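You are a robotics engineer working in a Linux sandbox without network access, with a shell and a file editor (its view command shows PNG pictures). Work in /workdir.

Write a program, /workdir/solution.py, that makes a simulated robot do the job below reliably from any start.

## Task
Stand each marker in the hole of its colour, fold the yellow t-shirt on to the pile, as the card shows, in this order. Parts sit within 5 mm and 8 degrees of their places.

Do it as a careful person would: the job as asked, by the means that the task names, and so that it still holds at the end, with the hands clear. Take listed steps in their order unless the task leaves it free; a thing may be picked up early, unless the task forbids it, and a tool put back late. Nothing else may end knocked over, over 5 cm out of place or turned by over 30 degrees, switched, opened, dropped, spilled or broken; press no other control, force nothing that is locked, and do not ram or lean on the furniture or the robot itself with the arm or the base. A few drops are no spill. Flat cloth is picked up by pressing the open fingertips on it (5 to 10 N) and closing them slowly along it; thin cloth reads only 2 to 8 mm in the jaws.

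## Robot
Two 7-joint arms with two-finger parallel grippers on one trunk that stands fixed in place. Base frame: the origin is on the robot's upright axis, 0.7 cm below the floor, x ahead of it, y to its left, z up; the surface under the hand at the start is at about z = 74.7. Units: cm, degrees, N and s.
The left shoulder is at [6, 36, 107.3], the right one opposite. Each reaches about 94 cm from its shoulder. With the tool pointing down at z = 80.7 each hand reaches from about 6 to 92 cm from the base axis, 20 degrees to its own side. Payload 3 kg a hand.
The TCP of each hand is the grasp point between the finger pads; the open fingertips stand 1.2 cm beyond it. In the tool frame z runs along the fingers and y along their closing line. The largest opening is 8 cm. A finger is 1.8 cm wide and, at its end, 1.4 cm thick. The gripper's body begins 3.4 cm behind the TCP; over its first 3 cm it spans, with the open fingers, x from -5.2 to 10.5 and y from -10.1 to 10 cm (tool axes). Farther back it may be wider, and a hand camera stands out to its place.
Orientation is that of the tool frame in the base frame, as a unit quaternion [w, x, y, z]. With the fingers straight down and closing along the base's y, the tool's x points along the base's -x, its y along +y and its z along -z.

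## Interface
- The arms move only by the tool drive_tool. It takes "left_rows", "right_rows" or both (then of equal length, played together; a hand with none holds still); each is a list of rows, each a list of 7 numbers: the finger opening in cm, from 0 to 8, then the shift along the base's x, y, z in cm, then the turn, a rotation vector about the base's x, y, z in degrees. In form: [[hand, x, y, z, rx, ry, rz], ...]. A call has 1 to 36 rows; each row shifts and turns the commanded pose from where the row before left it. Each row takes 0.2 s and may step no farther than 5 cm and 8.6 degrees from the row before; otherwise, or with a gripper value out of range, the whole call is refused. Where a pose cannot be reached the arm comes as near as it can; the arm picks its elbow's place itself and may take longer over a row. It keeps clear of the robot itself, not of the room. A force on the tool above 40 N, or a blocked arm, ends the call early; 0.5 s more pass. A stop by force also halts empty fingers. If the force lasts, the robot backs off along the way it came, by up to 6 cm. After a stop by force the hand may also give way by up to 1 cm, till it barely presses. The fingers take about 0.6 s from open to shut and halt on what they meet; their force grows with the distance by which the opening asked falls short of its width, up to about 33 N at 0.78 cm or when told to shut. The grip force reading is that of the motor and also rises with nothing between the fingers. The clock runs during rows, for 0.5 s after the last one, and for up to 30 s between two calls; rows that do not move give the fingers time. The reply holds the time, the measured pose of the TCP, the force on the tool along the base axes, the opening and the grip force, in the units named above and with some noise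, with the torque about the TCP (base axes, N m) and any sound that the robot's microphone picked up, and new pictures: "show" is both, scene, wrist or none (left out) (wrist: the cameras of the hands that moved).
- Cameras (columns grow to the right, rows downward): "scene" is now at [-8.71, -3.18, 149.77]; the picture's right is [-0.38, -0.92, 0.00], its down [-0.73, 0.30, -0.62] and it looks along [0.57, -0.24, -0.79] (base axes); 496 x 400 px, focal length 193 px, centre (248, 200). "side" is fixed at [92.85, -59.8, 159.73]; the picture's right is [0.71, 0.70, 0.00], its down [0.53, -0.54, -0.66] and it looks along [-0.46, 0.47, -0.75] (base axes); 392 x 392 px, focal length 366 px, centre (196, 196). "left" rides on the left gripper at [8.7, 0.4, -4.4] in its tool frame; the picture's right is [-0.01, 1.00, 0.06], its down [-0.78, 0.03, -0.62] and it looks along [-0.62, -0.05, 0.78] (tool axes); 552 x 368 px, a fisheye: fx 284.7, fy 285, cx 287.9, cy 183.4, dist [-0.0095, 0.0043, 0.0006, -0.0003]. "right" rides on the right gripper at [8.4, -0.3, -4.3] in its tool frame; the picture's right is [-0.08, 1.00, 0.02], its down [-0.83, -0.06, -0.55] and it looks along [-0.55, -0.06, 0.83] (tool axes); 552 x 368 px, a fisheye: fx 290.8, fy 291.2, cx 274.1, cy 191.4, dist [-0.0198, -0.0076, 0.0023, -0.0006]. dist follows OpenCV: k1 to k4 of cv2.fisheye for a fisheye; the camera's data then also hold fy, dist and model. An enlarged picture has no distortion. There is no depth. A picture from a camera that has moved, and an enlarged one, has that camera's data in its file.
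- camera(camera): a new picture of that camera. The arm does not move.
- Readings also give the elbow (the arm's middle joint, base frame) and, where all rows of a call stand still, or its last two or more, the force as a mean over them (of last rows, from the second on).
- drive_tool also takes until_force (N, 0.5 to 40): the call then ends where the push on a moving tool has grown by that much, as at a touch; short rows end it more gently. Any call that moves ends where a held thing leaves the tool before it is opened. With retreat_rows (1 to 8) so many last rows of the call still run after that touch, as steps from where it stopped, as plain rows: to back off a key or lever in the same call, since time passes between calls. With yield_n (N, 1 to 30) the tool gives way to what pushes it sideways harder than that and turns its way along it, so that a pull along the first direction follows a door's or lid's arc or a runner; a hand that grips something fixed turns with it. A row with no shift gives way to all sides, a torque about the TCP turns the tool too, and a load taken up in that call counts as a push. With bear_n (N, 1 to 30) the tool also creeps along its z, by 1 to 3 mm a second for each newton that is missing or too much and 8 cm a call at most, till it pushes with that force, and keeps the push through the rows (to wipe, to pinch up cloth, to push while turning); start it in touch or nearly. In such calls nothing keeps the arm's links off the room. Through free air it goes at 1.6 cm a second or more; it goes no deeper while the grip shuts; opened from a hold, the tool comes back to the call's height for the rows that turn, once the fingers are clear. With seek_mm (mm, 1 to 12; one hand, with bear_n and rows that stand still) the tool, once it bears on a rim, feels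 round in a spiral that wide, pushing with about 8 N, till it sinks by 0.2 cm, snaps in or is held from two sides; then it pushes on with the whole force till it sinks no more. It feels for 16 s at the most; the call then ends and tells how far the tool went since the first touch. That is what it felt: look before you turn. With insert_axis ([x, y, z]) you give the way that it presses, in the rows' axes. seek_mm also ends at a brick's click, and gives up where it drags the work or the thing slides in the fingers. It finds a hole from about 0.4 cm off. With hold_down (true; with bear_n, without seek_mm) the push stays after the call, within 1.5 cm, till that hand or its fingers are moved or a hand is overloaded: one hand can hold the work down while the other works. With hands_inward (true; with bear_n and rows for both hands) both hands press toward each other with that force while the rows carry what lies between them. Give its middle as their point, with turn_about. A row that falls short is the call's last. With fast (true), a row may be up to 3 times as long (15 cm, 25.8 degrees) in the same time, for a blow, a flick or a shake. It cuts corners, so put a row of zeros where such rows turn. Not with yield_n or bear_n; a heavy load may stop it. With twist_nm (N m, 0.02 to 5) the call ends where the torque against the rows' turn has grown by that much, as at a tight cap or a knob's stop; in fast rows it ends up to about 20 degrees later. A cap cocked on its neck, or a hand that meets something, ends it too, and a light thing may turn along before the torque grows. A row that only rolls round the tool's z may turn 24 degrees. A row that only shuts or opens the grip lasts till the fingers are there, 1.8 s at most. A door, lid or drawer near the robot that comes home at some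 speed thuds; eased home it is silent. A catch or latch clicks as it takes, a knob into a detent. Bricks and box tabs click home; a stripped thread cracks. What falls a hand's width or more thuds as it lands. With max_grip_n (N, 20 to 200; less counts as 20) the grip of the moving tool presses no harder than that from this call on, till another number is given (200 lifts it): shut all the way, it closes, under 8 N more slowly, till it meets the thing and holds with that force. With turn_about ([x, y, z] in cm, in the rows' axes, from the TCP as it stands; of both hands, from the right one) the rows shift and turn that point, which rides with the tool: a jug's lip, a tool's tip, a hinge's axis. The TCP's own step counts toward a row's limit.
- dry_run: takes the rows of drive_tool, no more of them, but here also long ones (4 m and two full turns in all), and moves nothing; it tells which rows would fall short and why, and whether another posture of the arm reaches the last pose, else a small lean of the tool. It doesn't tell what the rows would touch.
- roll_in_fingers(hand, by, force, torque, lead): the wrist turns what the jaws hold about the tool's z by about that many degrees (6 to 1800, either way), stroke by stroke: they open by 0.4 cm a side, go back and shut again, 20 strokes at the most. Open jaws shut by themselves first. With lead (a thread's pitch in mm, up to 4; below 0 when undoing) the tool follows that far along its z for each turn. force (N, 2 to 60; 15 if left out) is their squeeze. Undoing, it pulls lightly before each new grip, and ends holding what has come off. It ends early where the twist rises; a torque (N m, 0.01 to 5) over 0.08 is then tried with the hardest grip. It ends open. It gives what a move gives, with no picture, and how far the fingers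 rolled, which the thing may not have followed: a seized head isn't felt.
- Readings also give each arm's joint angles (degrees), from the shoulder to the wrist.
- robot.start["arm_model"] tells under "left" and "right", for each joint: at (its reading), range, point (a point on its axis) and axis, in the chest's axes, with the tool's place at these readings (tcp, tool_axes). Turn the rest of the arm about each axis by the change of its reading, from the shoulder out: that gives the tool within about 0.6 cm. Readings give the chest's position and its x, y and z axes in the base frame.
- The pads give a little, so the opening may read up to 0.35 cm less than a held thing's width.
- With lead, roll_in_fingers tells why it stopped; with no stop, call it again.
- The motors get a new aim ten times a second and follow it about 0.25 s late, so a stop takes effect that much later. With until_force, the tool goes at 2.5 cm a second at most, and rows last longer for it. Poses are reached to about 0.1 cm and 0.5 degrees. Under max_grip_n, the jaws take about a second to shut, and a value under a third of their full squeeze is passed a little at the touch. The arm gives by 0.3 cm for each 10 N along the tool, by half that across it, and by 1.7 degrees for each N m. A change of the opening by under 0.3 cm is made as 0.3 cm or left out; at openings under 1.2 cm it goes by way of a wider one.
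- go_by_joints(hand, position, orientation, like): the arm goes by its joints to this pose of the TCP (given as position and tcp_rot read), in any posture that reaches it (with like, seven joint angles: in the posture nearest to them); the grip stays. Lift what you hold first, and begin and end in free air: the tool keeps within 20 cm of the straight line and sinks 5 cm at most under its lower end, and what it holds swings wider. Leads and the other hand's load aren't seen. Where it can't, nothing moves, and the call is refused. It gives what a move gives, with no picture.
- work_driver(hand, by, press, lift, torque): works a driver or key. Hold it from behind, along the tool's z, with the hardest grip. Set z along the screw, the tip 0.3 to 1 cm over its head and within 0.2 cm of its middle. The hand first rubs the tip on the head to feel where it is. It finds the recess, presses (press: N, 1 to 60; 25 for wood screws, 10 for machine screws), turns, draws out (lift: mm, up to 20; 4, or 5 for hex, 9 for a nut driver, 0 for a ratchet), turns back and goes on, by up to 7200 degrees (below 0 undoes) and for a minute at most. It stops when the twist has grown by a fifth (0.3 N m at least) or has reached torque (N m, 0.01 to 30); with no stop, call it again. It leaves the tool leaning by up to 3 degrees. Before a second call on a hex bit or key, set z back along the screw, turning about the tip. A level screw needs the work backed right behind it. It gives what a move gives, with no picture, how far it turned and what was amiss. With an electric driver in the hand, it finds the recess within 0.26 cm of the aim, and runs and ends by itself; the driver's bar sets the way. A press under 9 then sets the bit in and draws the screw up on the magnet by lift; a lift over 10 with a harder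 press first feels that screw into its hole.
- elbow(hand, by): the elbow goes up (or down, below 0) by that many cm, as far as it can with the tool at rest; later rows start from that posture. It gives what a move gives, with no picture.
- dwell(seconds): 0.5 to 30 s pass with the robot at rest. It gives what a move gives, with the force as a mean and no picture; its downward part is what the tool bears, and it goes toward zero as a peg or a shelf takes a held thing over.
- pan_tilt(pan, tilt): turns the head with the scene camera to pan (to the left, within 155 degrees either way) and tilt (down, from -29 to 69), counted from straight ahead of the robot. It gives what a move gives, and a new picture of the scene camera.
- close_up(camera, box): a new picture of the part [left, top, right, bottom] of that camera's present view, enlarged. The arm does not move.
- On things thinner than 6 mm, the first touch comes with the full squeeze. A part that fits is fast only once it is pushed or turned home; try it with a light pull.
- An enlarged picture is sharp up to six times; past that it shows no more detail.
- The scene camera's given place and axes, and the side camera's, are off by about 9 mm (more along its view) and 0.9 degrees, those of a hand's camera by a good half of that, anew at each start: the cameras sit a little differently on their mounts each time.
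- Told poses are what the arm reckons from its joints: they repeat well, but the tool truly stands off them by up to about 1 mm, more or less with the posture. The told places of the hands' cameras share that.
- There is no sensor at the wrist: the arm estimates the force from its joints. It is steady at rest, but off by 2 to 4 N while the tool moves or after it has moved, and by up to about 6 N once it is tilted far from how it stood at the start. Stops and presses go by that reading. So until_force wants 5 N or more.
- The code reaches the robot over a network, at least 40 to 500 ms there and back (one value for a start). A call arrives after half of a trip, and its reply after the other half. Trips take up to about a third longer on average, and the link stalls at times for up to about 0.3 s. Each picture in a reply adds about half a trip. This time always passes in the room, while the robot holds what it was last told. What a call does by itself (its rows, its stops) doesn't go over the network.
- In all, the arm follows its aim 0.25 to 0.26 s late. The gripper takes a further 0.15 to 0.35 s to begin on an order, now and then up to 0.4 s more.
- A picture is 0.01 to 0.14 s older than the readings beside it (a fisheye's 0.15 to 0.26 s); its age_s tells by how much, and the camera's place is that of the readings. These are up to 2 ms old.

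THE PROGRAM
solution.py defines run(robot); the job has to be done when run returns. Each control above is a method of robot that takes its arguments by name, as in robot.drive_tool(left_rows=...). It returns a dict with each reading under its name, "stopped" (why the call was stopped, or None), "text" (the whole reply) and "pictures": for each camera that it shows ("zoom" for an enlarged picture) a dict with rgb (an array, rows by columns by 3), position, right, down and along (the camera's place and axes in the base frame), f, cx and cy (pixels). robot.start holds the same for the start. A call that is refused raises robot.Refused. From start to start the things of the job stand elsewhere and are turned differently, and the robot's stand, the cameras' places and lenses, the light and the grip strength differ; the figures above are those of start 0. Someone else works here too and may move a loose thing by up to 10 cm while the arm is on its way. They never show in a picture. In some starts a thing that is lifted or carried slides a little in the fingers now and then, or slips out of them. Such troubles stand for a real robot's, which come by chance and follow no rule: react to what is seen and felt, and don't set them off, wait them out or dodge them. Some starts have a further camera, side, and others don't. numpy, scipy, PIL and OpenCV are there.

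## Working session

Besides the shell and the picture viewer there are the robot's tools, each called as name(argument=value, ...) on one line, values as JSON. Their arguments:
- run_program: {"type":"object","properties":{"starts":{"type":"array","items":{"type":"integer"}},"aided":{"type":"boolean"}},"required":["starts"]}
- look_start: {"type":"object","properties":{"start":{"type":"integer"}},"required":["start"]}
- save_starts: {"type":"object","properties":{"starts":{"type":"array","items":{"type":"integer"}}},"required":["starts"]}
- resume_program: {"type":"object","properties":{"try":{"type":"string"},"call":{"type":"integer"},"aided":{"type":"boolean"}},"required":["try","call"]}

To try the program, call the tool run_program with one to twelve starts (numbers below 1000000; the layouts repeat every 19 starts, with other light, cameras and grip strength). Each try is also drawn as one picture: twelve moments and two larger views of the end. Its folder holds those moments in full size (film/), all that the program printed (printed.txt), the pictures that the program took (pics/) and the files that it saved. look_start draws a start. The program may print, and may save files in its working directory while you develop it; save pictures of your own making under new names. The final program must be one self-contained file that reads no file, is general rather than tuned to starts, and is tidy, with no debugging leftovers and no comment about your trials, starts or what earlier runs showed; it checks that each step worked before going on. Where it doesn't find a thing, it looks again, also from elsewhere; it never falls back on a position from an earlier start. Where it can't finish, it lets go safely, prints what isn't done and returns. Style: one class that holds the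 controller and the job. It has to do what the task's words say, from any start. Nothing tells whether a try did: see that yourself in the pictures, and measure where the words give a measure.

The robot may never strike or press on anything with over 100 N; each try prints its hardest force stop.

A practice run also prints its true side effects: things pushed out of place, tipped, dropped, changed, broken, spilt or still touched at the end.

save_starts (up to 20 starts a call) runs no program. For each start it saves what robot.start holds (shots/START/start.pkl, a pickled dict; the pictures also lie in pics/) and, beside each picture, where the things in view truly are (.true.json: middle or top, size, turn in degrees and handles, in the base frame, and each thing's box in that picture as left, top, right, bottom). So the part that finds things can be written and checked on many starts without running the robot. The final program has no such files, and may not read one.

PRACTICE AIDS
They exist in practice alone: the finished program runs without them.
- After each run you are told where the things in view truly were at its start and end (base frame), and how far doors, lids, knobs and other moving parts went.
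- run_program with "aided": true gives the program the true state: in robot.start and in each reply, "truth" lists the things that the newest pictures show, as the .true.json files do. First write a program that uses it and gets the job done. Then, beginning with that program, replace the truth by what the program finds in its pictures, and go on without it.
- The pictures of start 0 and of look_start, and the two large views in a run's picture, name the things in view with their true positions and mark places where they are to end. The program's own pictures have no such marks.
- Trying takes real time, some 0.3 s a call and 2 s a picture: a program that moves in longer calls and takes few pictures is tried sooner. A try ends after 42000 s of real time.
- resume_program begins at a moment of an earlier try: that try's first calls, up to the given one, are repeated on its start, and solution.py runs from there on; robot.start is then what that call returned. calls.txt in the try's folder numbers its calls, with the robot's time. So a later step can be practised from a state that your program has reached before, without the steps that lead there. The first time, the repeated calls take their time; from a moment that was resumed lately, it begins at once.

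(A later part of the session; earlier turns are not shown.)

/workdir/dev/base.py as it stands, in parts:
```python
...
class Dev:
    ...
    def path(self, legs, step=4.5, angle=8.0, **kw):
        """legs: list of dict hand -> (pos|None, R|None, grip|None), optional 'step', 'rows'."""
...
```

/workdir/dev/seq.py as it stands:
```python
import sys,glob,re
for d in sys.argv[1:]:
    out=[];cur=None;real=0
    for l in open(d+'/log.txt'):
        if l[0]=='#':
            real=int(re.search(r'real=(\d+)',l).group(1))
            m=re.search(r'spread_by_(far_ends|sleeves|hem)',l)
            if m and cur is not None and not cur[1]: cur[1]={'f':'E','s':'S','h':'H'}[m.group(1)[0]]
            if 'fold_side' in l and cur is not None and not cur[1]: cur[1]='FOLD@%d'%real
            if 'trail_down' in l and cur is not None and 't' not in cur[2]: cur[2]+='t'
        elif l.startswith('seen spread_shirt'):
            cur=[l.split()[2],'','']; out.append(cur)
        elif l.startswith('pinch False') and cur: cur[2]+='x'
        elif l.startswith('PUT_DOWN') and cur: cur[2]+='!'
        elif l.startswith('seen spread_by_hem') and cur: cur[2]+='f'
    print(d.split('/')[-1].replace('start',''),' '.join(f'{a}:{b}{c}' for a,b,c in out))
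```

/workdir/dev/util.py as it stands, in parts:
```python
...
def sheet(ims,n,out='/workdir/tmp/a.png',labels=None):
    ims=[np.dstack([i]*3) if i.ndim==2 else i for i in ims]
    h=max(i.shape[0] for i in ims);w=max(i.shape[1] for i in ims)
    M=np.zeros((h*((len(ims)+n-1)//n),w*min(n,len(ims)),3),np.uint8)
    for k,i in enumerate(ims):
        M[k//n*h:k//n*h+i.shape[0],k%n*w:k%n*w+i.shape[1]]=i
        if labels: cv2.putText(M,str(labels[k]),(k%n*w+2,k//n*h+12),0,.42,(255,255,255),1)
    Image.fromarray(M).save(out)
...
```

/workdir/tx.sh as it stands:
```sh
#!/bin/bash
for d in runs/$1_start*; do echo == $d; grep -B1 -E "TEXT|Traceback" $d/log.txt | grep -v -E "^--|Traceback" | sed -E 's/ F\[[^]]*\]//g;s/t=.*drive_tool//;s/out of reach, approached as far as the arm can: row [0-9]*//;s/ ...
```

run_program(starts=[101,116,107,112,105,110,111,113,100,115,102,104], aided=true)

```text
start 101: the program ran to its end; ended at 743 s after 272 calls; force stops 1, the hardest at 69 N; side effects: none; picture: runs/034_start101/film.png
truly, at the start (base frame, cm): fabric marker middle [48.9, -24.5, 75.6], turned 7.0 degrees; fabric marker middle [55.2, -24.5, 75.6], turned -24.0 degrees; fabric marker middle [43.5, -22.9, 75.6], turned -7.0 degrees; yellow t-shirt middle [54.6, 16.4, 77.5], its own corners (two of the hem, then the upper outer ends) [[46.7, 16.6, 74.5], [54.0, 16.9, 74.4], [58.7, 6.2, 74.4], [49.8, 24.5, 74.4]], the middle of its top edge [62.8, 13.5, 74.8], 20% lying open; marker board middle [53.0, -23.6, 74.6], turned -95.0 degrees; marker stand middle [61.8, -24.5, 76.9], turned -95.0 degrees; folded t-shirt middle [65.7, 50.2, 77.9]; folded t-shirt middle [65.9, 50.6, 75.9]
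truly, at the end (base frame, cm): fabric marker middle [62.4, -20.2, 81.4], turned -21.0 degrees; fabric marker middle [61.8, -24.4, 81.4], turned -7.0 degrees; fabric marker middle [61.4, -28.7, 81.4], turned -54.0 degrees; yellow t-shirt middle [62.6, 49.5, 80.2], its own corners (two of the hem, then the upper outer ends) [[69.4, 56.8, 80.6], [73.9, 49.1, 79.6], [63.6, 51.6, 80.8], [59.9, 49.9, 79.7]], the middle of its top edge [72.6, 54.2, 79.0], 27% lying open
Done.

start 116: the program ran to its end; ended at 597 s after 206 calls; force stops 0; side effects: none; picture: runs/034_start116/film.png
truly, at the start (base frame, cm): fabric marker middle [45.7, -29.2, 74.9], turned 14.0 degrees; fabric marker middle [52.2, -28.8, 74.9], turned 16.0 degrees; fabric marker middle [41.4, -31.5, 74.9], turned 16.0 degrees; yellow t-shirt middle [44.4, 10.6, 76.8], its own corners (two of the hem, then the upper outer ends) [[36.6, 9.6, 73.7], [43.7, 11.0, 73.7], [49.9, 1.0, 73.7], [38.5, 17.9, 73.7]], the middle of its top edge [52.9, 8.8, 74.1], 20% lying open; marker stand middle [58.3, -27.0, 76.3], turned -79.0 degrees; marker board middle [50.0, -28.6, 73.9], turned -79.0 degrees; folded t-shirt middle [49.8, 36.8, 77.1]
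truly, at the end (base frame, cm): fabric marker middle [57.5, -22.8, 80.8], turned -1.0 degrees; fabric marker middle [58.4, -27.1, 80.8], turned -2.0 degrees; fabric marker middle [59.5, -31.5, 80.8], turned -2.0 degrees; yellow t-shirt middle [48.5, 36.6, 79.3], its own corners (two of the hem, then the upper outer ends) [[56.7, 40.6, 79.5], [55.8, 31.9, 79.2], [53.6, 31.7, 79.0], [53.6, 33.0, 80.4]], the middle of its top edge [59.9, 36.4, 78.4], 29% lying open
Done.

start 107: the program ran to its end; ended at 647 s after 260 calls; force stops 1, the hardest at 40 N; side effects: none; picture: runs/034_start107/film.png
truly, at the start (base frame, cm): fabric marker middle [51.1, -47.6, 75.1], turned -178.0 degrees; fabric marker middle [55.5, -46.5, 75.1], turned -176.0 degrees; fabric marker middle [47.4, -50.3, 75.1], turned 177.0 degrees; yellow t-shirt middle [44.9, -10.2, 77.4], its own corners (two of the hem, then the upper outer ends) [[37.8, -13.0, 74.0], [44.4, -14.9, 74.0], [54.9, -10.4, 74.1], [34.9, -10.0, 73.9]], the middle of its top edge [42.0, -11.2, 74.1], 18% lying open; marker board middle [55.4, -46.9, 74.1], turned -69.0 degrees; marker stand middle [64.2, -43.6, 76.6], turned -69.0 degrees
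truly, at the end (base frame, cm): fabric marker middle [62.6, -39.2, 81.5], turned -47.0 degrees; fabric marker middle [64.3, -43.6, 81.5], turned -24.0 degrees; fabric marker middle [65.9, -48.0, 81.5], turned -40.0 degrees; yellow t-shirt middle [57.9, 20.2, 79.8], its own corners (two of the hem, then the upper outer ends) [[63.2, 26.9, 79.3], [65.1, 14.5, 78.3], [60.9, 26.0, 79.8], [58.5, 21.5, 79.3]], the middle of its top edge [70.1, 22.1, 78.5], 28% lying open
Done.

start 112: the program ran to its end; ended at 1233 s after 420 calls; force stops 4, the hardest at 50 N; side effects: none; picture: runs/034_start112/film.png
truly, at the start (base frame, cm): fabric marker middle [48.6, -16.5, 74.6], turned -164.0 degrees; fabric marker middle [53.7, -14.5, 74.6], turned 14.0 degrees; fabric marker middle [43.9, -14.2, 74.6], turned 5.0 degrees; yellow t-shirt middle [53.7, 24.0, 76.4], its own corners (two of the hem, then the upper outer ends) [[61.6, 23.6, 73.4], [54.4, 23.5, 73.4], [49.9, 34.3, 73.4], [58.3, 15.7, 73.4]], the middle of its top edge [45.6, 27.1, 73.8], 20% lying open; marker board middle [52.4, -15.6, 73.6], turned -95.0 degrees; marker stand middle [61.5, -16.3, 76.0], turned -95.0 degrees; tea towel middle [64.3, -58.1, 75.0], its own corners [[52.2, -61.0, 73.4], [61.5, -57.1, 73.4], [71.3, -65.1, 73.4], [62.7, -47.5, 73.4]], 24% lying open
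truly, at the end (base frame, cm): fabric marker middle [62.0, -11.7, 80.7], turned -33.0 degrees; fabric marker middle [61.6, -16.4, 80.7], turned -13.0 degrees; fabric marker middle [61.2, -20.9, 80.7], turned -20.0 degrees; yellow t-shirt middle [51.8, 13.9, 76.5], its own corners (two of the hem, then the upper outer ends) [[53.0, 16.7, 73.4], [49.0, 9.9, 73.4], [50.5, 12.7, 73.4], [54.6, 16.3, 73.4]], the middle of its top edge [54.0, 11.8, 73.4], 16% lying open
EXC Cap()

start 105: the program ran to its end; ended at 670 s after 242 calls; force stops 1, the hardest at 40 N; side effects: none; picture: runs/034_start105/film.png
truly, at the start (base frame, cm): fabric marker middle [43.3, -42.3, 74.7], turned -3.0 degrees; fabric marker middle [48.3, -42.9, 74.7], turned 14.0 degrees; fabric marker middle [37.1, -43.6, 74.7], turned -168.0 degrees; yellow t-shirt middle [44.8, -1.6, 76.6], its own corners (two of the hem, then the upper outer ends) [[36.9, -2.1, 73.5], [44.1, -1.2, 73.5], [49.7, -11.5, 73.5], [39.3, 6.1, 73.5]], the middle of its top edge [53.2, -3.9, 73.9], 20% lying open; marker board middle [46.8, -42.3, 73.7], turned -84.0 degrees; marker stand middle [55.7, -41.4, 76.2], turned -84.0 degrees
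truly, at the end (base frame, cm): fabric marker middle [55.2, -36.6, 81.1], turned -10.0 degrees; fabric marker middle [55.6, -41.4, 81.1], turned -9.0 degrees; fabric marker middle [56.1, -46.1, 81.1], turned -10.0 degrees; yellow t-shirt middle [54.2, 28.7, 79.4], its own corners (two of the hem, then the upper outer ends) [[61.1, 35.1, 78.6], [64.0, 31.0, 78.2], [57.5, 28.7, 78.8], [54.8, 32.8, 78.7]], the middle of its top edge [63.6, 33.2, 78.4], 24% lying open
Done.

start 110: the program ran to its end; ended at 632 s after 241 calls; force stops 1, the hardest at 49 N; side effects: none; picture: runs/034_start110/film.png
truly, at the start (base frame, cm): fabric marker middle [49.3, -47.5, 74.3], turned -12.0 degrees; fabric marker middle [54.5, -46.0, 74.3], turned -14.0 degrees; fabric marker middle [44.0, -48.2, 74.3], turned 10.0 degrees; yellow t-shirt middle [54.1, -8.5, 75.7], its own corners (two of the hem, then the upper outer ends) [[59.4, -5.2, 73.2], [53.0, -5.2, 73.2], [43.9, -5.7, 74.9], [57.6, -14.5, 73.2]], the middle of its top edge [43.6, -3.1, 73.9], 19% lying open; folded t-shirt middle [56.5, 18.6, 76.6]; marker board middle [53.9, -47.5, 73.4], turned -83.0 degrees; folded t-shirt middle [56.8, 18.9, 74.6]; shirt board middle [56.2, 18.9, 73.4], turned -87.0 degrees; marker stand middle [63.1, -46.3, 75.6], turned -83.0 degrees
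truly, at the end (base frame, cm): fabric marker middle [62.5, -42.2, 79.9], turned -10.0 degrees; fabric marker middle [63.1, -46.3, 79.9], turned -20.0 degrees; fabric marker middle [63.7, -50.4, 79.9], turned -31.0 degrees; yellow t-shirt middle [55.3, 18.8, 79.0], its own corners (two of the hem, then the upper outer ends) [[60.8, 23.4, 78.6], [63.1, 17.3, 78.0], [61.7, 19.7, 79.0], [59.4, 27.4, 78.4]], the middle of its top edge [67.5, 17.6, 77.8], 26% lying open
Done.

start 111: the program ran to its end; ended at 666 s after 269 calls; force stops 0; side effects: tee is still touched; picture: runs/034_start111/film.png
truly, at the start (base frame, cm): fabric marker middle [50.7, -14.0, 75.5], turned 173.0 degrees; fabric marker middle [54.9, -13.1, 75.5], turned -15.0 degrees; fabric marker middle [45.8, -12.6, 75.5], turned -28.0 degrees; yellow t-shirt middle [45.5, 23.6, 77.2], its own corners (two of the hem, then the upper outer ends) [[56.4, 24.9, 74.4], [49.1, 25.4, 74.3], [46.4, 18.3, 74.3], [42.8, 15.2, 74.3]], the middle of its top edge [37.3, 20.4, 74.3], 23% lying open; marker stand middle [63.5, -13.5, 76.9], turned -92.0 degrees; marker board middle [54.4, -13.2, 74.5], turned -92.0 degrees; tea towel middle [70.1, -54.5, 75.9], its own corners [[58.6, -58.9, 74.3], [67.3, -53.9, 74.3], [78.1, -60.5, 74.3], [67.2, -44.2, 74.3]], 24% lying open; folding card middle [92.9, 23.0, 87.5], turned -85.0 degrees
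truly, at the end (base frame, cm): fabric marker middle [63.7, -9.0, 81.4], turned -17.0 degrees; fabric marker middle [63.6, -13.5, 81.4], turned -1.0 degrees; fabric marker middle [63.4, -17.9, 81.4], turned -17.0 degrees; yellow t-shirt middle [30.7, -51.9, 97.8], its own corners (two of the hem, then the upper outer ends) [[37.7, -48.2, 78.2], [39.3, -49.2, 80.6], [26.5, -47.2, 99.5], [29.3, -53.8, 94.4]], the middle of its top edge [25.2, -54.5, 111.6], 12% lying open
Not done: the t-shirt is not folded on to the pile: the yellow t-shirt is not to be seen

start 113: the program ran to its end; ended at 696 s after 246 calls; force stops 0; side effects: none; picture: runs/034_start113/film.png
truly, at the start (base frame, cm): fabric marker middle [43.8, -33.4, 75.2], turned 12.0 degrees; fabric marker middle [47.7, -32.0, 75.2], turned 17.0 degrees; fabric marker middle [37.4, -33.1, 75.2], turned 3.0 degrees; yellow t-shirt middle [45.6, 7.0, 77.1], its own corners (two of the hem, then the upper outer ends) [[53.6, 6.3, 74.0], [43.0, 6.4, 76.2], [38.0, 12.4, 74.4], [50.9, -1.8, 74.0]], the middle of its top edge [37.2, 9.6, 74.1], 20% lying open; marker stand middle [55.9, -32.1, 76.6], turned -84.0 degrees; marker board middle [46.7, -33.1, 74.2], turned -84.0 degrees; tea towel middle [62.1, -75.0, 75.6], its own corners [[50.4, -78.7, 74.0], [59.4, -74.2, 74.0], [69.7, -81.5, 74.0], [59.9, -64.6, 74.0]], 24% lying open
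truly, at the end (base frame, cm): fabric marker middle [55.5, -27.4, 81.4], turned -9.0 degrees; fabric marker middle [56.0, -32.1, 81.4], turned -9.0 degrees; fabric marker middle [56.4, -36.9, 81.4], turned -38.0 degrees; yellow t-shirt middle [57.1, 39.9, 80.0], its own corners (two of the hem, then the upper outer ends) [[64.5, 43.2, 78.7], [63.7, 33.0, 78.7], [62.2, 40.9, 79.0], [57.8, 39.1, 79.2]], the middle of its top edge [69.4, 37.6, 78.7], 28% lying open
Done.

start 100: the program ran to its end; ended at 841 s after 289 calls; force stops 1, the hardest at 40 N; side effects: none; picture: runs/034_start100/film.png
truly, at the start (base frame, cm): fabric marker middle [47.0, -20.9, 74.5], turned -138.0 degrees; fabric marker middle [52.1, -19.6, 74.5], turned -166.0 degrees; fabric marker middle [41.2, -21.1, 74.5], turned 24.0 degrees; yellow t-shirt middle [39.0, 18.2, 76.5], its own corners (two of the hem, then the upper outer ends) [[42.5, 23.3, 73.4], [38.1, 17.0, 74.8], [30.2, 23.1, 73.7], [48.8, 11.9, 73.4]], the middle of its top edge [31.4, 20.5, 73.4], 19% lying open; folding card middle [86.7, 20.4, 86.5], turned -83.0 degrees; marker board middle [50.5, -19.6, 73.6], turned -86.0 degrees; marker stand middle [59.8, -19.0, 75.8], turned -86.0 degrees
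truly, at the end (base frame, cm): fabric marker middle [59.7, -15.0, 80.1], turned -12.0 degrees; fabric marker middle [59.9, -19.1, 80.1], turned -39.0 degrees; fabric marker middle [60.0, -23.3, 80.1], turned -12.0 degrees; yellow t-shirt middle [45.0, 53.4, 78.7], its own corners (two of the hem, then the upper outer ends) [[48.1, 62.9, 78.3], [56.6, 54.5, 78.4], [53.6, 50.7, 79.1], [40.9, 59.4, 78.0]], the middle of its top edge [54.0, 59.8, 77.9], 27% lying open
Done.

start 115: the program ran to its end; ended at 1069 s after 378 calls; force stops 1, the hardest at 40 N; side effects: none; picture: runs/034_start115/film.png
truly, at the start (base frame, cm): fabric marker middle [43.0, -49.9, 75.1], turned 23.0 degrees; fabric marker middle [47.5, -49.5, 75.1], turned 10.0 degrees; fabric marker middle [37.3, -51.4, 75.1], turned 26.0 degrees; yellow t-shirt middle [49.2, -9.8, 76.8], its own corners (two of the hem, then the upper outer ends) [[42.9, -15.3, 73.9], [47.8, -16.2, 74.6], [52.6, -17.2, 73.8], [41.6, -9.6, 73.8]], the middle of its top edge [54.4, -10.2, 73.9], 18% lying open; marker board middle [47.2, -50.6, 74.0], turned -84.0 degrees; marker stand middle [56.5, -49.7, 76.6], turned -84.0 degrees; folded t-shirt middle [46.8, 17.9, 77.3]; folded t-shirt middle [46.9, 18.3, 75.3]; shirt board middle [46.5, 18.1, 74.0], turned -61.0 degrees; folding card middle [87.4, -11.8, 87.0], turned -93.0 degrees
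truly, at the end (base frame, cm): fabric marker middle [55.4, -43.9, 81.4], turned -13.0 degrees; fabric marker middle [55.5, -48.5, 81.4], turned -13.0 degrees; fabric marker middle [55.6, -53.3, 81.4], turned -15.0 degrees; yellow t-shirt middle [33.0, -17.8, 75.0], its own corners (two of the hem, then the upper outer ends) [[25.8, -17.6, 76.4], [26.6, -24.3, 76.3], [28.6, -17.2, 75.8], [29.3, -23.3, 74.5]], the middle of its top edge [21.5, -22.3, 72.7], 29% lying open
Not done: the t-shirt is not folded on to the pile: the pile is not to be seen

start 102: the program ran to its end; ended at 1371 s after 500 calls; force stops 5, the hardest at 40 N; side effects: none; picture: runs/034_start102/film.png
truly, at the start (base frame, cm): fabric marker middle [49.2, -30.8, 75.8], turned -165.0 degrees; fabric marker middle [54.1, -30.8, 75.8], turned 19.0 degrees; fabric marker middle [44.1, -32.2, 75.8], turned 23.0 degrees; yellow t-shirt middle [48.2, 5.6, 77.3], its own corners (two of the hem, then the upper outer ends) [[51.8, 7.5, 74.6], [44.4, 8.2, 74.6], [37.7, 5.0, 74.6], [50.6, -2.3, 74.6]], the middle of its top edge [39.8, 2.6, 75.6], 22% lying open; marker board middle [52.7, -31.7, 74.8], turned -84.0 degrees; marker stand middle [61.9, -30.6, 77.3], turned -84.0 degrees; folded t-shirt middle [42.6, 42.9, 78.0]; folded t-shirt middle [42.7, 43.3, 76.0]
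truly, at the end (base frame, cm): fabric marker middle [61.5, -26.0, 82.1], turned -9.0 degrees; fabric marker middle [62.0, -30.8, 82.1], turned -9.0 degrees; fabric marker middle [62.6, -35.5, 82.1], turned -9.0 degrees; yellow t-shirt middle [45.1, 6.7, 76.1], its own corners (two of the hem, then the upper outer ends) [[49.7, -11.1, 75.5], [43.5, -12.9, 75.2], [53.4, 7.0, 77.0], [41.1, 11.1, 75.5]], the middle of its top edge [46.8, 20.8, 76.1], 36% lying open; folded t-shirt middle [42.7, 42.7, 77.4]
EXC Cap()

start 104: the program ran to its end; ended at 1047 s after 329 calls; force stops 0; side effects: none; picture: runs/034_start104/film.png
truly, at the start (base frame, cm): fabric marker middle [50.0, -42.1, 74.6], turned -20.0 degrees; fabric marker middle [55.1, -42.1, 74.6], turned -16.0 degrees; fabric marker middle [42.8, -40.5, 74.6], turned 3.0 degrees; yellow t-shirt middle [53.7, -5.3, 75.8], its own corners (two of the hem, then the upper outer ends) [[62.1, -8.0, 73.4], [56.7, -5.3, 73.4], [48.7, 6.6, 73.3], [57.3, -11.8, 73.3]], the middle of its top edge [44.4, -0.5, 73.8], 22% lying open; marker board middle [53.0, -42.5, 73.5], turned -101.0 degrees; marker stand middle [61.8, -44.2, 76.0], turned -101.0 degrees
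truly, at the end (base frame, cm): fabric marker middle [62.9, -39.7, 80.8], turned -23.0 degrees; fabric marker middle [62.0, -44.5, 80.8], turned -26.0 degrees; fabric marker middle [61.2, -49.0, 80.8], turned -27.0 degrees; yellow t-shirt middle [49.3, -8.9, 73.3], its own corners (two of the hem, then the upper outer ends) [[44.0, 18.5, 73.7], [73.0, 5.2, 74.0], [58.7, -27.7, 74.7], [29.5, -10.1, 65.2]], the middle of its top edge [41.6, -26.9, 73.7], 93% lying open
EXC Cap()
```

```bash
cd /workdir; awk 'NR%20==1' tmp/mem.log; python3 dev/seq.py runs/034_*; for d in runs/034_*; do echo == $d $(grep -oE 'real=[0-9]+' $d/log.txt | tail -1); grep -E "^(edges|FLAWS|PUT_DOWN|SLID)" $d/log.txt | cut -c1-200 | uniq -c; done; cd dev; RES=.2 python3 vq.py ../runs/034_start*
```

```text
21:26:46 Mem: 3984 373 3466 13 384 3611 0.16 0.07 0.01 1/133 13429
21:36:46 Mem: 3984 1461 2462 13 304 2523 0.10 0.08 0.03 1/187 13669
21:46:46 Mem: 3984 1492 2504 13 222 2491 0.02 0.03 0.00 2/185 13790
21:56:47 Mem: 3984 1583 2403 13 241 2401 0.22 0.14 0.04 2/187 13912
22:07:05 Mem: 3984 1524 2451 13 253 2460 0.00 0.03 0.01 2/185 14038
22:17:05 Mem: 3984 1527 2447 13 255 2456 0.02 0.04 0.00 1/186 14160
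22:27:05 Mem: 3984 1179 2796 13 253 2805 0.10 0.06 0.01 3/168 14333
22:37:06 Mem: 3984 871 3130 13 213 3113 0.27 0.11 0.03 2/153 14492
22:47:06 Mem: 3984 783 3223 13 202 3201 0.02 0.05 0.01 2/149 14627
22:57:06 Mem: 3984 668 3340 13 199 3316 0.05 0.04 0.00 2/140 14762
23:07:07 Mem: 3984 464 3545 13 197 3520 0.01 0.00 0.00 2/133 14909
034_100 296:Et 493:E 996:H 1464:xxx! 1465:H 1314:FOLD@1903
034_101 360:E 740:H 919:S 980:H 1411:FOLD@2068
034_102 356:Et 529:E 921:S 1072:Hf 1352:FOLD@2248t! 534:E 590:S 781:S 1017:H 1368:FOLD@5110t!
034_104 330:Et 550:E 1067:S 1149:Hf 1447:H 1440:H 1447:S 1121:H 1503:H 1463:H 1462:S 1056:H 1470:H 1459:H 1468:S 1129:H 1489:H 1448:H! 1477:H
034_105 337:E 715:S 1034:H 1458:FOLD@1774
034_107 332:Et 597:S 900:S 1077:H 1339:FOLD@2139
034_110 352:Et 515:E! 434:E 884:Hf 1421:FOLD@2736
034_111 331:E 775:S 729:E 848:S! 531:E 462:E 541:Et! 275:Et!!!!!!
034_112 301:E 1019:Hf 1410:FOLD@1893!t! 324:E 866:S 1055:H 1356:FOLD@4846!
034_113 321:E 947:S 1052:Hf 1441:FOLD@2248x
034_115 275:Et 528:E 1017:S 1171:H 1434:FOLD@1911!!!!! 449:Et 436:E 1145:Hf 1415:FOLD@4352!
034_116 346:E 764:S 996:H 1422:FOLD@2055
== runs/034_start100 real=3653
      1 PUT_DOWN a side of the t-shirt could not be pinched
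      1 SLID True (array([40.09, 36.14]), 33.690067291259766) [40.26 36.28] 33.690067291259766
      1 edges [[-2.0, -3.8, -5.3], [1.4, 1.1, -3.8], [2.0, 1.5, -7.0], [0.0, -1.2, -9.9]]
      1 edges [[-1.6, -3.1, -2.9], [1.4, 1.0, 3.4], [1.1, 0.5, -3.6], [0.3, -1.1, -9.5]]
      1 edges [[-1.7, -3.1, -6.0], [0.7, 0.4, -0.2], [1.4, 0.9, -3.5], [0.4, -1.0, -9.7]]
      1 edges [[-1.6, -3.1, -5.5], [0.8, 0.5, -0.1], [1.1, 0.6, -4.0], [0.5, -1.0, -9.2]]
      1 FLAWS []
      1 SLID True (array([48.5 , 54.52]), 33.690067291259766) [48.3  54.24] 33.690067291259766
      1 edges [[-2.2, -3.5, -3.5], [0.9, 0.5, 0.1], [1.7, 1.2, -4.2], [0.0, -1.2, -9.9]]
      1 edges [[-2.0, -3.3, -6.0], [0.9, 0.5, 0.1], [1.0, 0.7, -6.3], [0.1, -1.1, -9.7]]
      1 FLAWS []
== runs/034_start101 real=3917
      1 SLID True (array([53.4 , 29.91]), 18.434764862060547) [53.19 30.42] 16.434764862060547
      1 edges [[-1.3, -2.6, -3.0], [2.2, 1.5, -4.5], [0.8, 0.5, -3.5], [-0.2, -1.1, -8.8]]
      1 edges [[-1.4, -2.5, -3.4], [1.2, 0.8, -1.5], [1.0, 0.7, -3.7], [-0.0, -0.8, -7.0]]
      1 edges [[-1.4, -2.5, -3.4], [1.0, 0.7, -1.7], [1.0, 0.7, -2.9], [-0.1, -0.8, -9.1]]
      1 FLAWS []
      1 SLID True (array([65.68, 50.23]), 18.434764862060547) [65.16 49.44] 20.434764862060547
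      1 edges [[-1.8, -2.7, -3.7], [1.2, 0.8, -1.3], [1.2, 0.9, -3.3], [-0.4, -1.0, -8.0]]
      1 edges [[-1.8, -2.6, -3.7], [0.9, 0.5, -1.6], [1.2, 0.9, -3.7], [-0.5, -0.9, -7.5]]
      1 edges [[-1.7, -2.5, -3.5], [1.1, 0.7, -1.7], [0.7, 0.4, -6.3], [-0.3, -0.9, -7.1]]
      1 FLAWS []
== runs/034_start102 real=6060
      1 SLID True (array([38.8, 39.1]), 25.016904830932617) [39.49 39.34] 25.016904830932617
      1 edges [[-0.6, -1.6, -3.9], [2.0, 1.2, -2.1], [2.2, 1.4, -6.3], [0.8, 0.2, 4.6]]
      1 edges [[-0.6, -1.6, -3.9], [2.0, 1.2, -2.1], [2.3, 1.4, -6.8], [0.7, 0.2, 3.9]]
      1 edges [[-0.6, -1.6, -3.9], [1.9, 1.2, -3.6], [2.3, 1.4, -6.8], [0.8, 0.3, 4.6]]
      1 edges [[-0.6, -1.5, -3.9], [2.0, 1.2, -2.1], [2.2, 1.4, -6.3], [0.8, 0.2, 4.6]]
      1 FLAWS ["the t-shirt is not of the pile's size", "the t-shirt is not on the pile's edges"]
      1 PUT_DOWN None
      1 SLID True (array([42.39, 42.97]), 25.016904830932617) [42.16 42.76] 25.016904830932617
      1 SLID True (array([40.29, 37.63]), 26.564958572387695) [39.88 38.84] 22.564958572387695
      1 edges [[0.2, -1.6, -2.9], [1.8, 1.3, -7.1], [3.3, 2.3, -7.9], [-0.2, -0.7, -9.7]]
      1 edges [[0.2, -1.7, -2.9], [1.8, 1.3, -7.1], [3.3, 2.3, -7.9], [-0.2, -0.7, -10.8]]
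      1 edges [[0.2, -1.6, -2.7], [1.8, 1.3, -7.1], [3.2, 2.3, -7.0], [-0.2, -0.7, -9.7]]
      1 edges [[0.2, -1.6, -2.7], [1.8, 1.3, -7.1], [3.3, 2.3, -7.9], [-0.2, -0.7, -10.8]]
      1 FLAWS ["the t-shirt is not of the pile's size", "the t-shirt is not on the pile's edges"]
      1 PUT_DOWN None
      1 SLID True (array([41.95, 42.47]), 26.564958572387695) [41.83 42.12] 26.564958572387695
== runs/034_start104 real=5747
      1 PUT_DOWN the t-shirt could not be spread out
== runs/034_start105 real=3361
      1 SLID True (array([52.5 , 25.66]), 32.31962203979492) [52.53 25.77] 32.31962203979492
      1 edges [[-1.4, -2.0, -5.5], [-1.1, -1.5, -4.0], [-0.2, -0.5, 1.6], [0.1, -1.1, 2.4]]
      1 FLAWS []
      1 SLID True (array([56.09, 29.53]), 32.31962203979492) [55.24 28.97] 32.31962203979492
      1 edges [[-1.5, -2.0, -5.7], [-1.0, -1.5, 9.6], [-0.2, -0.5, 3.1], [0.2, -1.1, 3.9]]
      1 FLAWS []
== runs/034_start107 real=3146
      1 edges [[1.2, 0.4, 4.3], [0.2, -0.5, -7.3], [0.2, -0.2, 2.3], [0.5, -0.0, 3.2]]
      1 FLAWS []
== runs/034_start110 real=3836
      1 PUT_DOWN the t-shirt slipped out of the fingers
      1 edges [[0.5, -0.4, 2.8], [-0.1, -1.2, -2.1], [-0.2, -0.4, -2.0], [-0.5, -1.0, 6.0]]
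      1 FLAWS []
== runs/034_start111 real=4496
      1 PUT_DOWN the t-shirt slipped out of the fingers
      1 PUT_DOWN the hands could not carry the t-shirt all the way
      6 PUT_DOWN the yellow t-shirt is not to be seen
== runs/034_start112 real=5753
      1 SLID False (array([55.45, 42.31]), -23.198623657226562) [55.86 46.47] -39.19862365722656
      1 PUT_DOWN the hands could not carry the t-shirt all the way
      1 PUT_DOWN None
      1 SLID False (array([57.11, 57.79]), -23.198623657226562) [56.44 53.35] -41.19862365722656
      1 SLID False (array([55.41, 42.49]), -41.18595886230469) [55.65 48.87] -43.18595886230469
      1 PUT_DOWN the hands could not carry the t-shirt all the way
      1 SLID True (array([57.11, 57.79]), -23.198623657226562) [57.04 57.48] -29.198623657226562
== runs/034_start113 real=3442
      1 SLID True (array([55.98, 37.35]), -14.036277770996094) [56.1  37.59] -14.036277770996094
      1 edges [[0.9, -0.4, -3.4], [1.0, 0.1, -3.7], [0.8, 0.4, -0.6], [0.5, -0.3, -8.3]]
      1 FLAWS []
      1 SLID True (array([58.6 , 39.29]), -14.036277770996094) [58.51 39.23] -14.036277770996094
      1 edges [[0.9, -0.3, -3.4], [1.0, 0.3, -3.9], [0.8, 0.4, -1.2], [0.5, -0.4, -8.3]]
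      1 FLAWS []
== runs/034_start115 real=4706
      6 PUT_DOWN the pile is not to be seen
== runs/034_start116 real=3087
      1 edges [[0.0, -1.0, 4.6], [0.9, 0.5, -6.6], [0.6, 0.4, -0.4], [0.7, 0.1, 2.6]]
      1 FLAWS []
```

View /workdir/tmp/a.png

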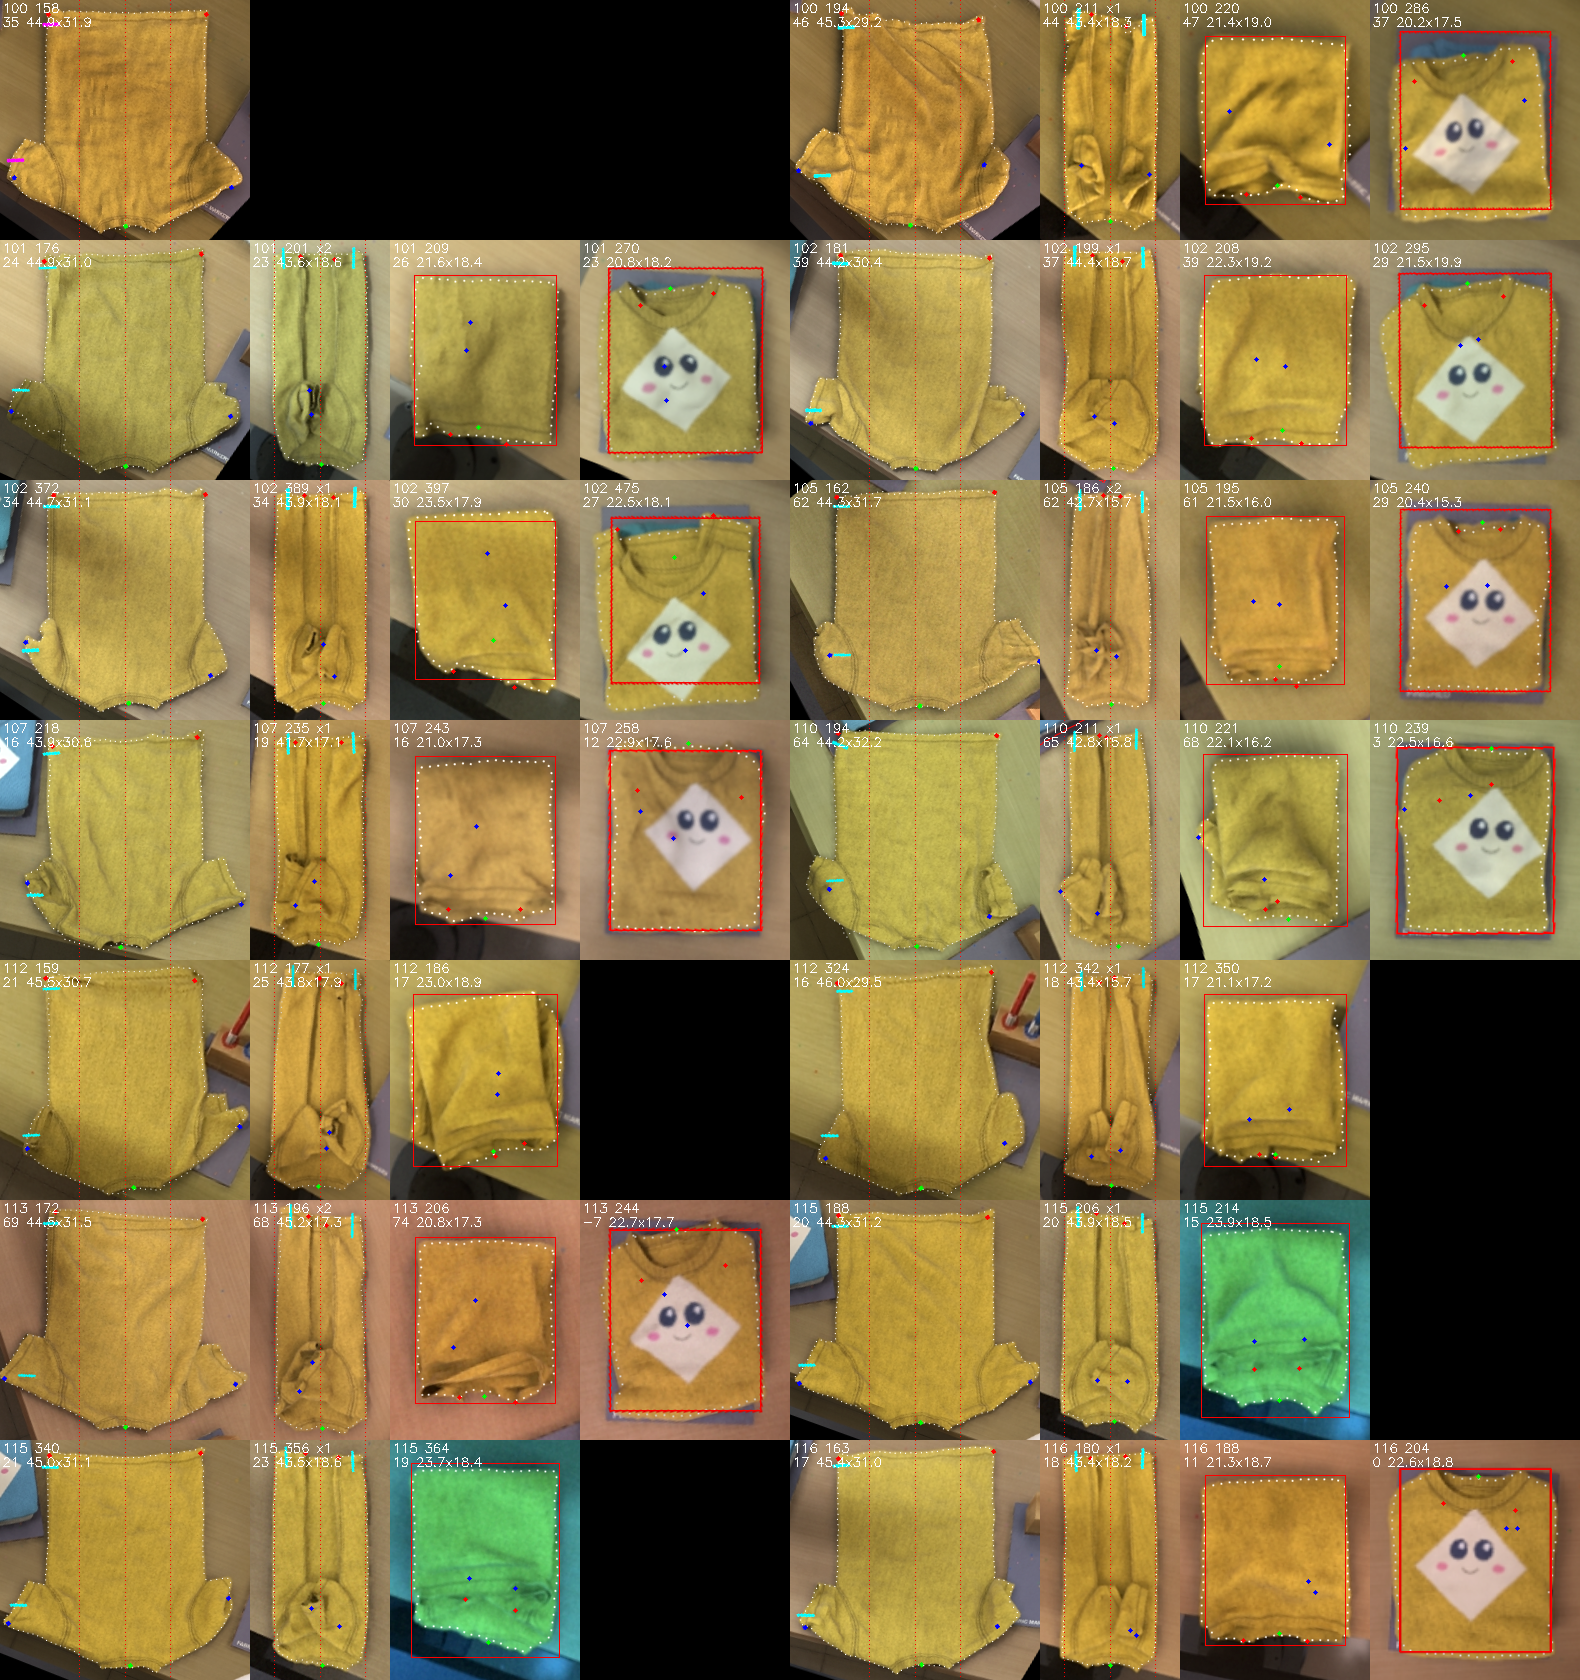

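```bash
cd /workdir; ls runs/034_start115/pics | grep left | head -50 | tr '\n' ' '; python3 - <<'E'
import sys; sys.path.insert(0,'/workdir/dev')
from util import *
fs=sorted(glob.glob('/workdir/runs/034_start115/pics/*left*.png'))[:20]
sheet([cv2.resize(np.array(Image.open(f).convert('RGB')),(380,253)) for f in fs],5,labels=[f.split('/')[-1] for f in fs])
E
grep -h "passed its limit" runs/034_*/log.txt | sed -E 's/ q\[[^]]*\]//g; s/t=.*drive_tool//' | cut -c1-260
```

```text
000_left.json 000_left.png 008_left.json 008_left.png 012_left.json 012_left.png 015_left.json 015_left.png 019_left.json 019_left.png 022_left.json 022_left.png 170_left.json 170_left.png 174_left.json 174_left.png 255_left.json 255_left.png 257_left.json 257_left.png 263_left.json 263_left.png 267_left.json 267_left.png 271_left.json 271_left.png 273_left.json 273_left.png 277_left.json 277_left.png 281_left.json 281_left.png 285_left.json 285_left.png 287_left.json 287_left.png 291_left.json 291_left.png 295_left.json 295_left.png 299_left.json 299_left.png 301_left.json 301_left.png 305_left.json 305_left.png 309_left.json 309_left.png 313_left.json 313_left.png #268  draw_board<draw_board<slide_pile l[50.5, 42.92, 75.25] F[-1.2, 0.3, 3.3] gap7.79 STOP stopped in row 3 (left hand): the force on the tool passed its limit at 40 N (the readings are from after the stop); the commanded pose is now the mea
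   TEXT left joints allow a turn about the tool's z of: [90.0, -320.0] | stops so far: 4, the hardest at 40 N | stopped in row 3 (left hand): the force on the tool passed its limit at 40 N (the readings are from after the stop); the commanded pose is now the m
#248  draw_board<draw_board<slide_pile l[74.77, 49.76, 75.69] F[1.2, -0.1, 4.7] gap8.0 STOP stopped in row 23 (left hand): the force on the tool passed its limit at 69 N (the readings are from after the stop); the commanded pose is now the me
   TEXT left joints allow a turn about the tool's z of: [60.0, -310.0] | stops so far: 1, the hardest at 69 N | stopped in row 23 (left hand): the force on the tool passed its limit at 69 N (the readings are from after the stop); the commanded pose is now the 
#214  draw_board<draw_board<slide_pile l[54.15, 48.47, 76.54] F[0.0, 0.7, 1.4] gap7.99 STOP stopped in row 11 (left hand): the force on the tool passed its limit at 40 N (the readings are from after the stop); the commanded pose is now the me
   TEXT left joints allow a turn about the tool's z of: [70.0, -330.0] | stops so far: 1, the hardest at 40 N | stopped in row 11 (left hand): the force on the tool passed its limit at 40 N (the readings are from after the stop); the commanded pose is now the 
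#216  draw_board<draw_board<slide_pile l[54.2, 48.52, 76.56] F[1.0, 1.1, 0.2] gap7.99 STOP stopped in row 2 (left hand): the force on the tool passed its limit at 40 N (the readings are from after the stop); the commanded pose is now the mea
   TEXT left joints allow a turn about the tool's z of: [70.0, -330.0] | stops so far: 2, the hardest at 40 N | stopped in row 2 (left hand): the force on the tool passed its limit at 40 N (the readings are from after the stop); the commanded pose is now the m
#225  draw_board<draw_board<slide_pile l[54.08, 48.22, 76.55] F[-0.3, 2.3, 0.0] gap7.99 STOP stopped in row 3 (left hand): the force on the tool passed its limit at 40 N (the readings are from after the stop); the commanded pose is now the mea
   TEXT left joints allow a turn about the tool's z of: [80.0, -330.0] | stops so far: 3, the hardest at 40 N | stopped in row 3 (left hand): the force on the tool passed its limit at 40 N (the readings are from after the stop); the commanded pose is now the m
#313  draw_board<draw_board<slide_pile l[50.68, 44.74, 76.51] F[1.2, 1.2, -0.2] gap7.99 STOP stopped in row 4 (left hand): the force on the tool passed its limit at 40 N (the readings are from after the stop); the commanded pose is now the mea
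   TEXT left joints allow a turn about the tool's z of: [80.0, -330.0] | stops so far: 4, the hardest at 40 N | stopped in row 4 (left hand): the force on the tool passed its limit at 40 N (the readings are from after the stop); the commanded pose is now the m
#405  draw_board<draw_board<slide_pile l[52.61, 47.74, 76.58] F[0.6, 1.5, 1.5] gap7.99 STOP stopped in row 4 (left hand): the force on the tool passed its limit at 40 N (the readings are from after the stop); the commanded pose is now the mea
   TEXT left joints allow a turn about the tool's z of: [80.0, -330.0] | stops so far: 5, the hardest at 40 N | stopped in row 4 (left hand): the force on the tool passed its limit at 40 N (the readings are from after the stop); the commanded pose is now the m
#226  draw_board<draw_board<slide_pile l[65.89, 34.83, 75.31] F[-0.6, 1.4, 0.9] gap7.79 STOP stopped in row 7 (left hand): the force on the tool passed its limit at 40 N (the readings are from after the stop); the commanded pose is now the mea
   TEXT left joints allow a turn about the tool's z of: [90.0, -290.0] | stops so far: 1, the hardest at 40 N | stopped in row 7 (left hand): the force on the tool passed its limit at 40 N (the readings are from after the stop); the commanded pose is now the m
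#219  travel<come_to<pinch l[63.83, 9.51, 75.67] F[0.7, -1.2, 1.0] gap2.98 r[35.86, 4.38, 75.71] F[-1.1, -0.3, -0.3] gap2.88 STOP stopped in row 30 (left hand): the force on the tool passed its limit at 40 N (the readings are from after the stop); the commande
   TEXT left joints allow a turn about the tool's z of: [100.0, -230.0] | right joints allow a turn about the tool's z of: [130.0, -220.0] | stops so far: 1, the hardest at 40 N | stopped in row 30 (left hand): the force on the tool passed its limit at 40 N (t
#213  gather<pinch<pinch l[52.97, 6.52, 74.95] F[1.2, -1.1, -0.3] gap2.6 r[64.3, 1.46, 74.99] F[-0.4, 0.8, 3.6] gap1.61 STOP stopped in row 9 (left hand): the force on the tool passed its limit at 49 N (the readings are from after the stop); the commanded pose
   TEXT left joints allow a turn about the tool's z of: [260.0, -150.0] | right joints allow a turn about the tool's z of: [260.0, -90.0] | stops so far: 1, the hardest at 49 N | stopped in row 9 (left hand): the force on the tool passed its limit at 49 N (the
#358  draw_board<draw_board<slide_pile l[65.36, 38.31, 74.76] F[-0.3, 1.3, 1.9] gap7.99 STOP stopped in row 10 (left hand): the force on the tool passed its limit at 45 N (the readings are from after the stop); the commanded pose is now the me
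   TEXT left joints allow a turn about the tool's z of: [200.0, -180.0] | stops so far: 1, the hardest at 45 N | stopped in row 10 (left hand): the force on the tool passed its limit at 45 N (the readings are from after the stop); the commanded pose is now the
#367  draw_board<draw_board<slide_pile l[65.57, 38.67, 74.78] F[1.4, 3.3, 4.2] gap7.97 STOP stopped in row 8 (left hand): the force on the tool passed its limit at 45 N (the readings are from after the stop); the commanded pose is now the mea
   TEXT left joints allow a turn about the tool's z of: [200.0, -180.0] | stops so far: 2, the hardest at 45 N | stopped in row 8 (left hand): the force on the tool passed its limit at 45 N (the readings are from after the stop); the commanded pose is now the 
#376  draw_board<draw_board<slide_pile l[65.16, 38.1, 74.8] F[-6.5, 2.3, 6.8] gap7.91 STOP stopped in row 7 (left hand): the force on the tool passed its limit at 50 N (the readings are from after the stop); the commanded pose is now the mea
   TEXT left joints allow a turn about the tool's z of: [200.0, -180.0] | stops so far: 3, the hardest at 50 N | stopped in row 7 (left hand): the force on the tool passed its limit at 50 N (the readings are from after the stop); the commanded pose is now the 
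#385  draw_board<draw_board<slide_pile l[65.79, 38.94, 74.77] F[0.3, 0.4, 4.0] gap7.99 STOP stopped in row 7 (left hand): the force on the tool passed its limit at 50 N (the readings are from after the stop); the commanded pose is now the mea
   TEXT left joints allow a turn about the tool's z of: [200.0, -180.0] | stops so far: 4, the hardest at 50 N | stopped in row 7 (left hand): the force on the tool passed its limit at 50 N (the readings are from after the stop); the commanded pose is now the 
#196  travel<come_to<pinch l[63.08, -21.04, 76.14] F[0.7, -0.3, -0.8] gap2.95 r[38.7, -39.76, 75.74] F[-1.3, -0.1, 3.9] gap2.99 STOP stopped in row 32 (right hand): the force on the tool passed its limit at 40 N (the readings are from after the stop); the comm
   TEXT left joints allow a turn about the tool's z of: [110.0, -250.0] | right joints allow a turn about the tool's z of: [190.0, -230.0] | stops so far: 1, the hardest at 40 N | stopped in row 32 (right hand): the force on the tool passed its limit at 40 N (
```

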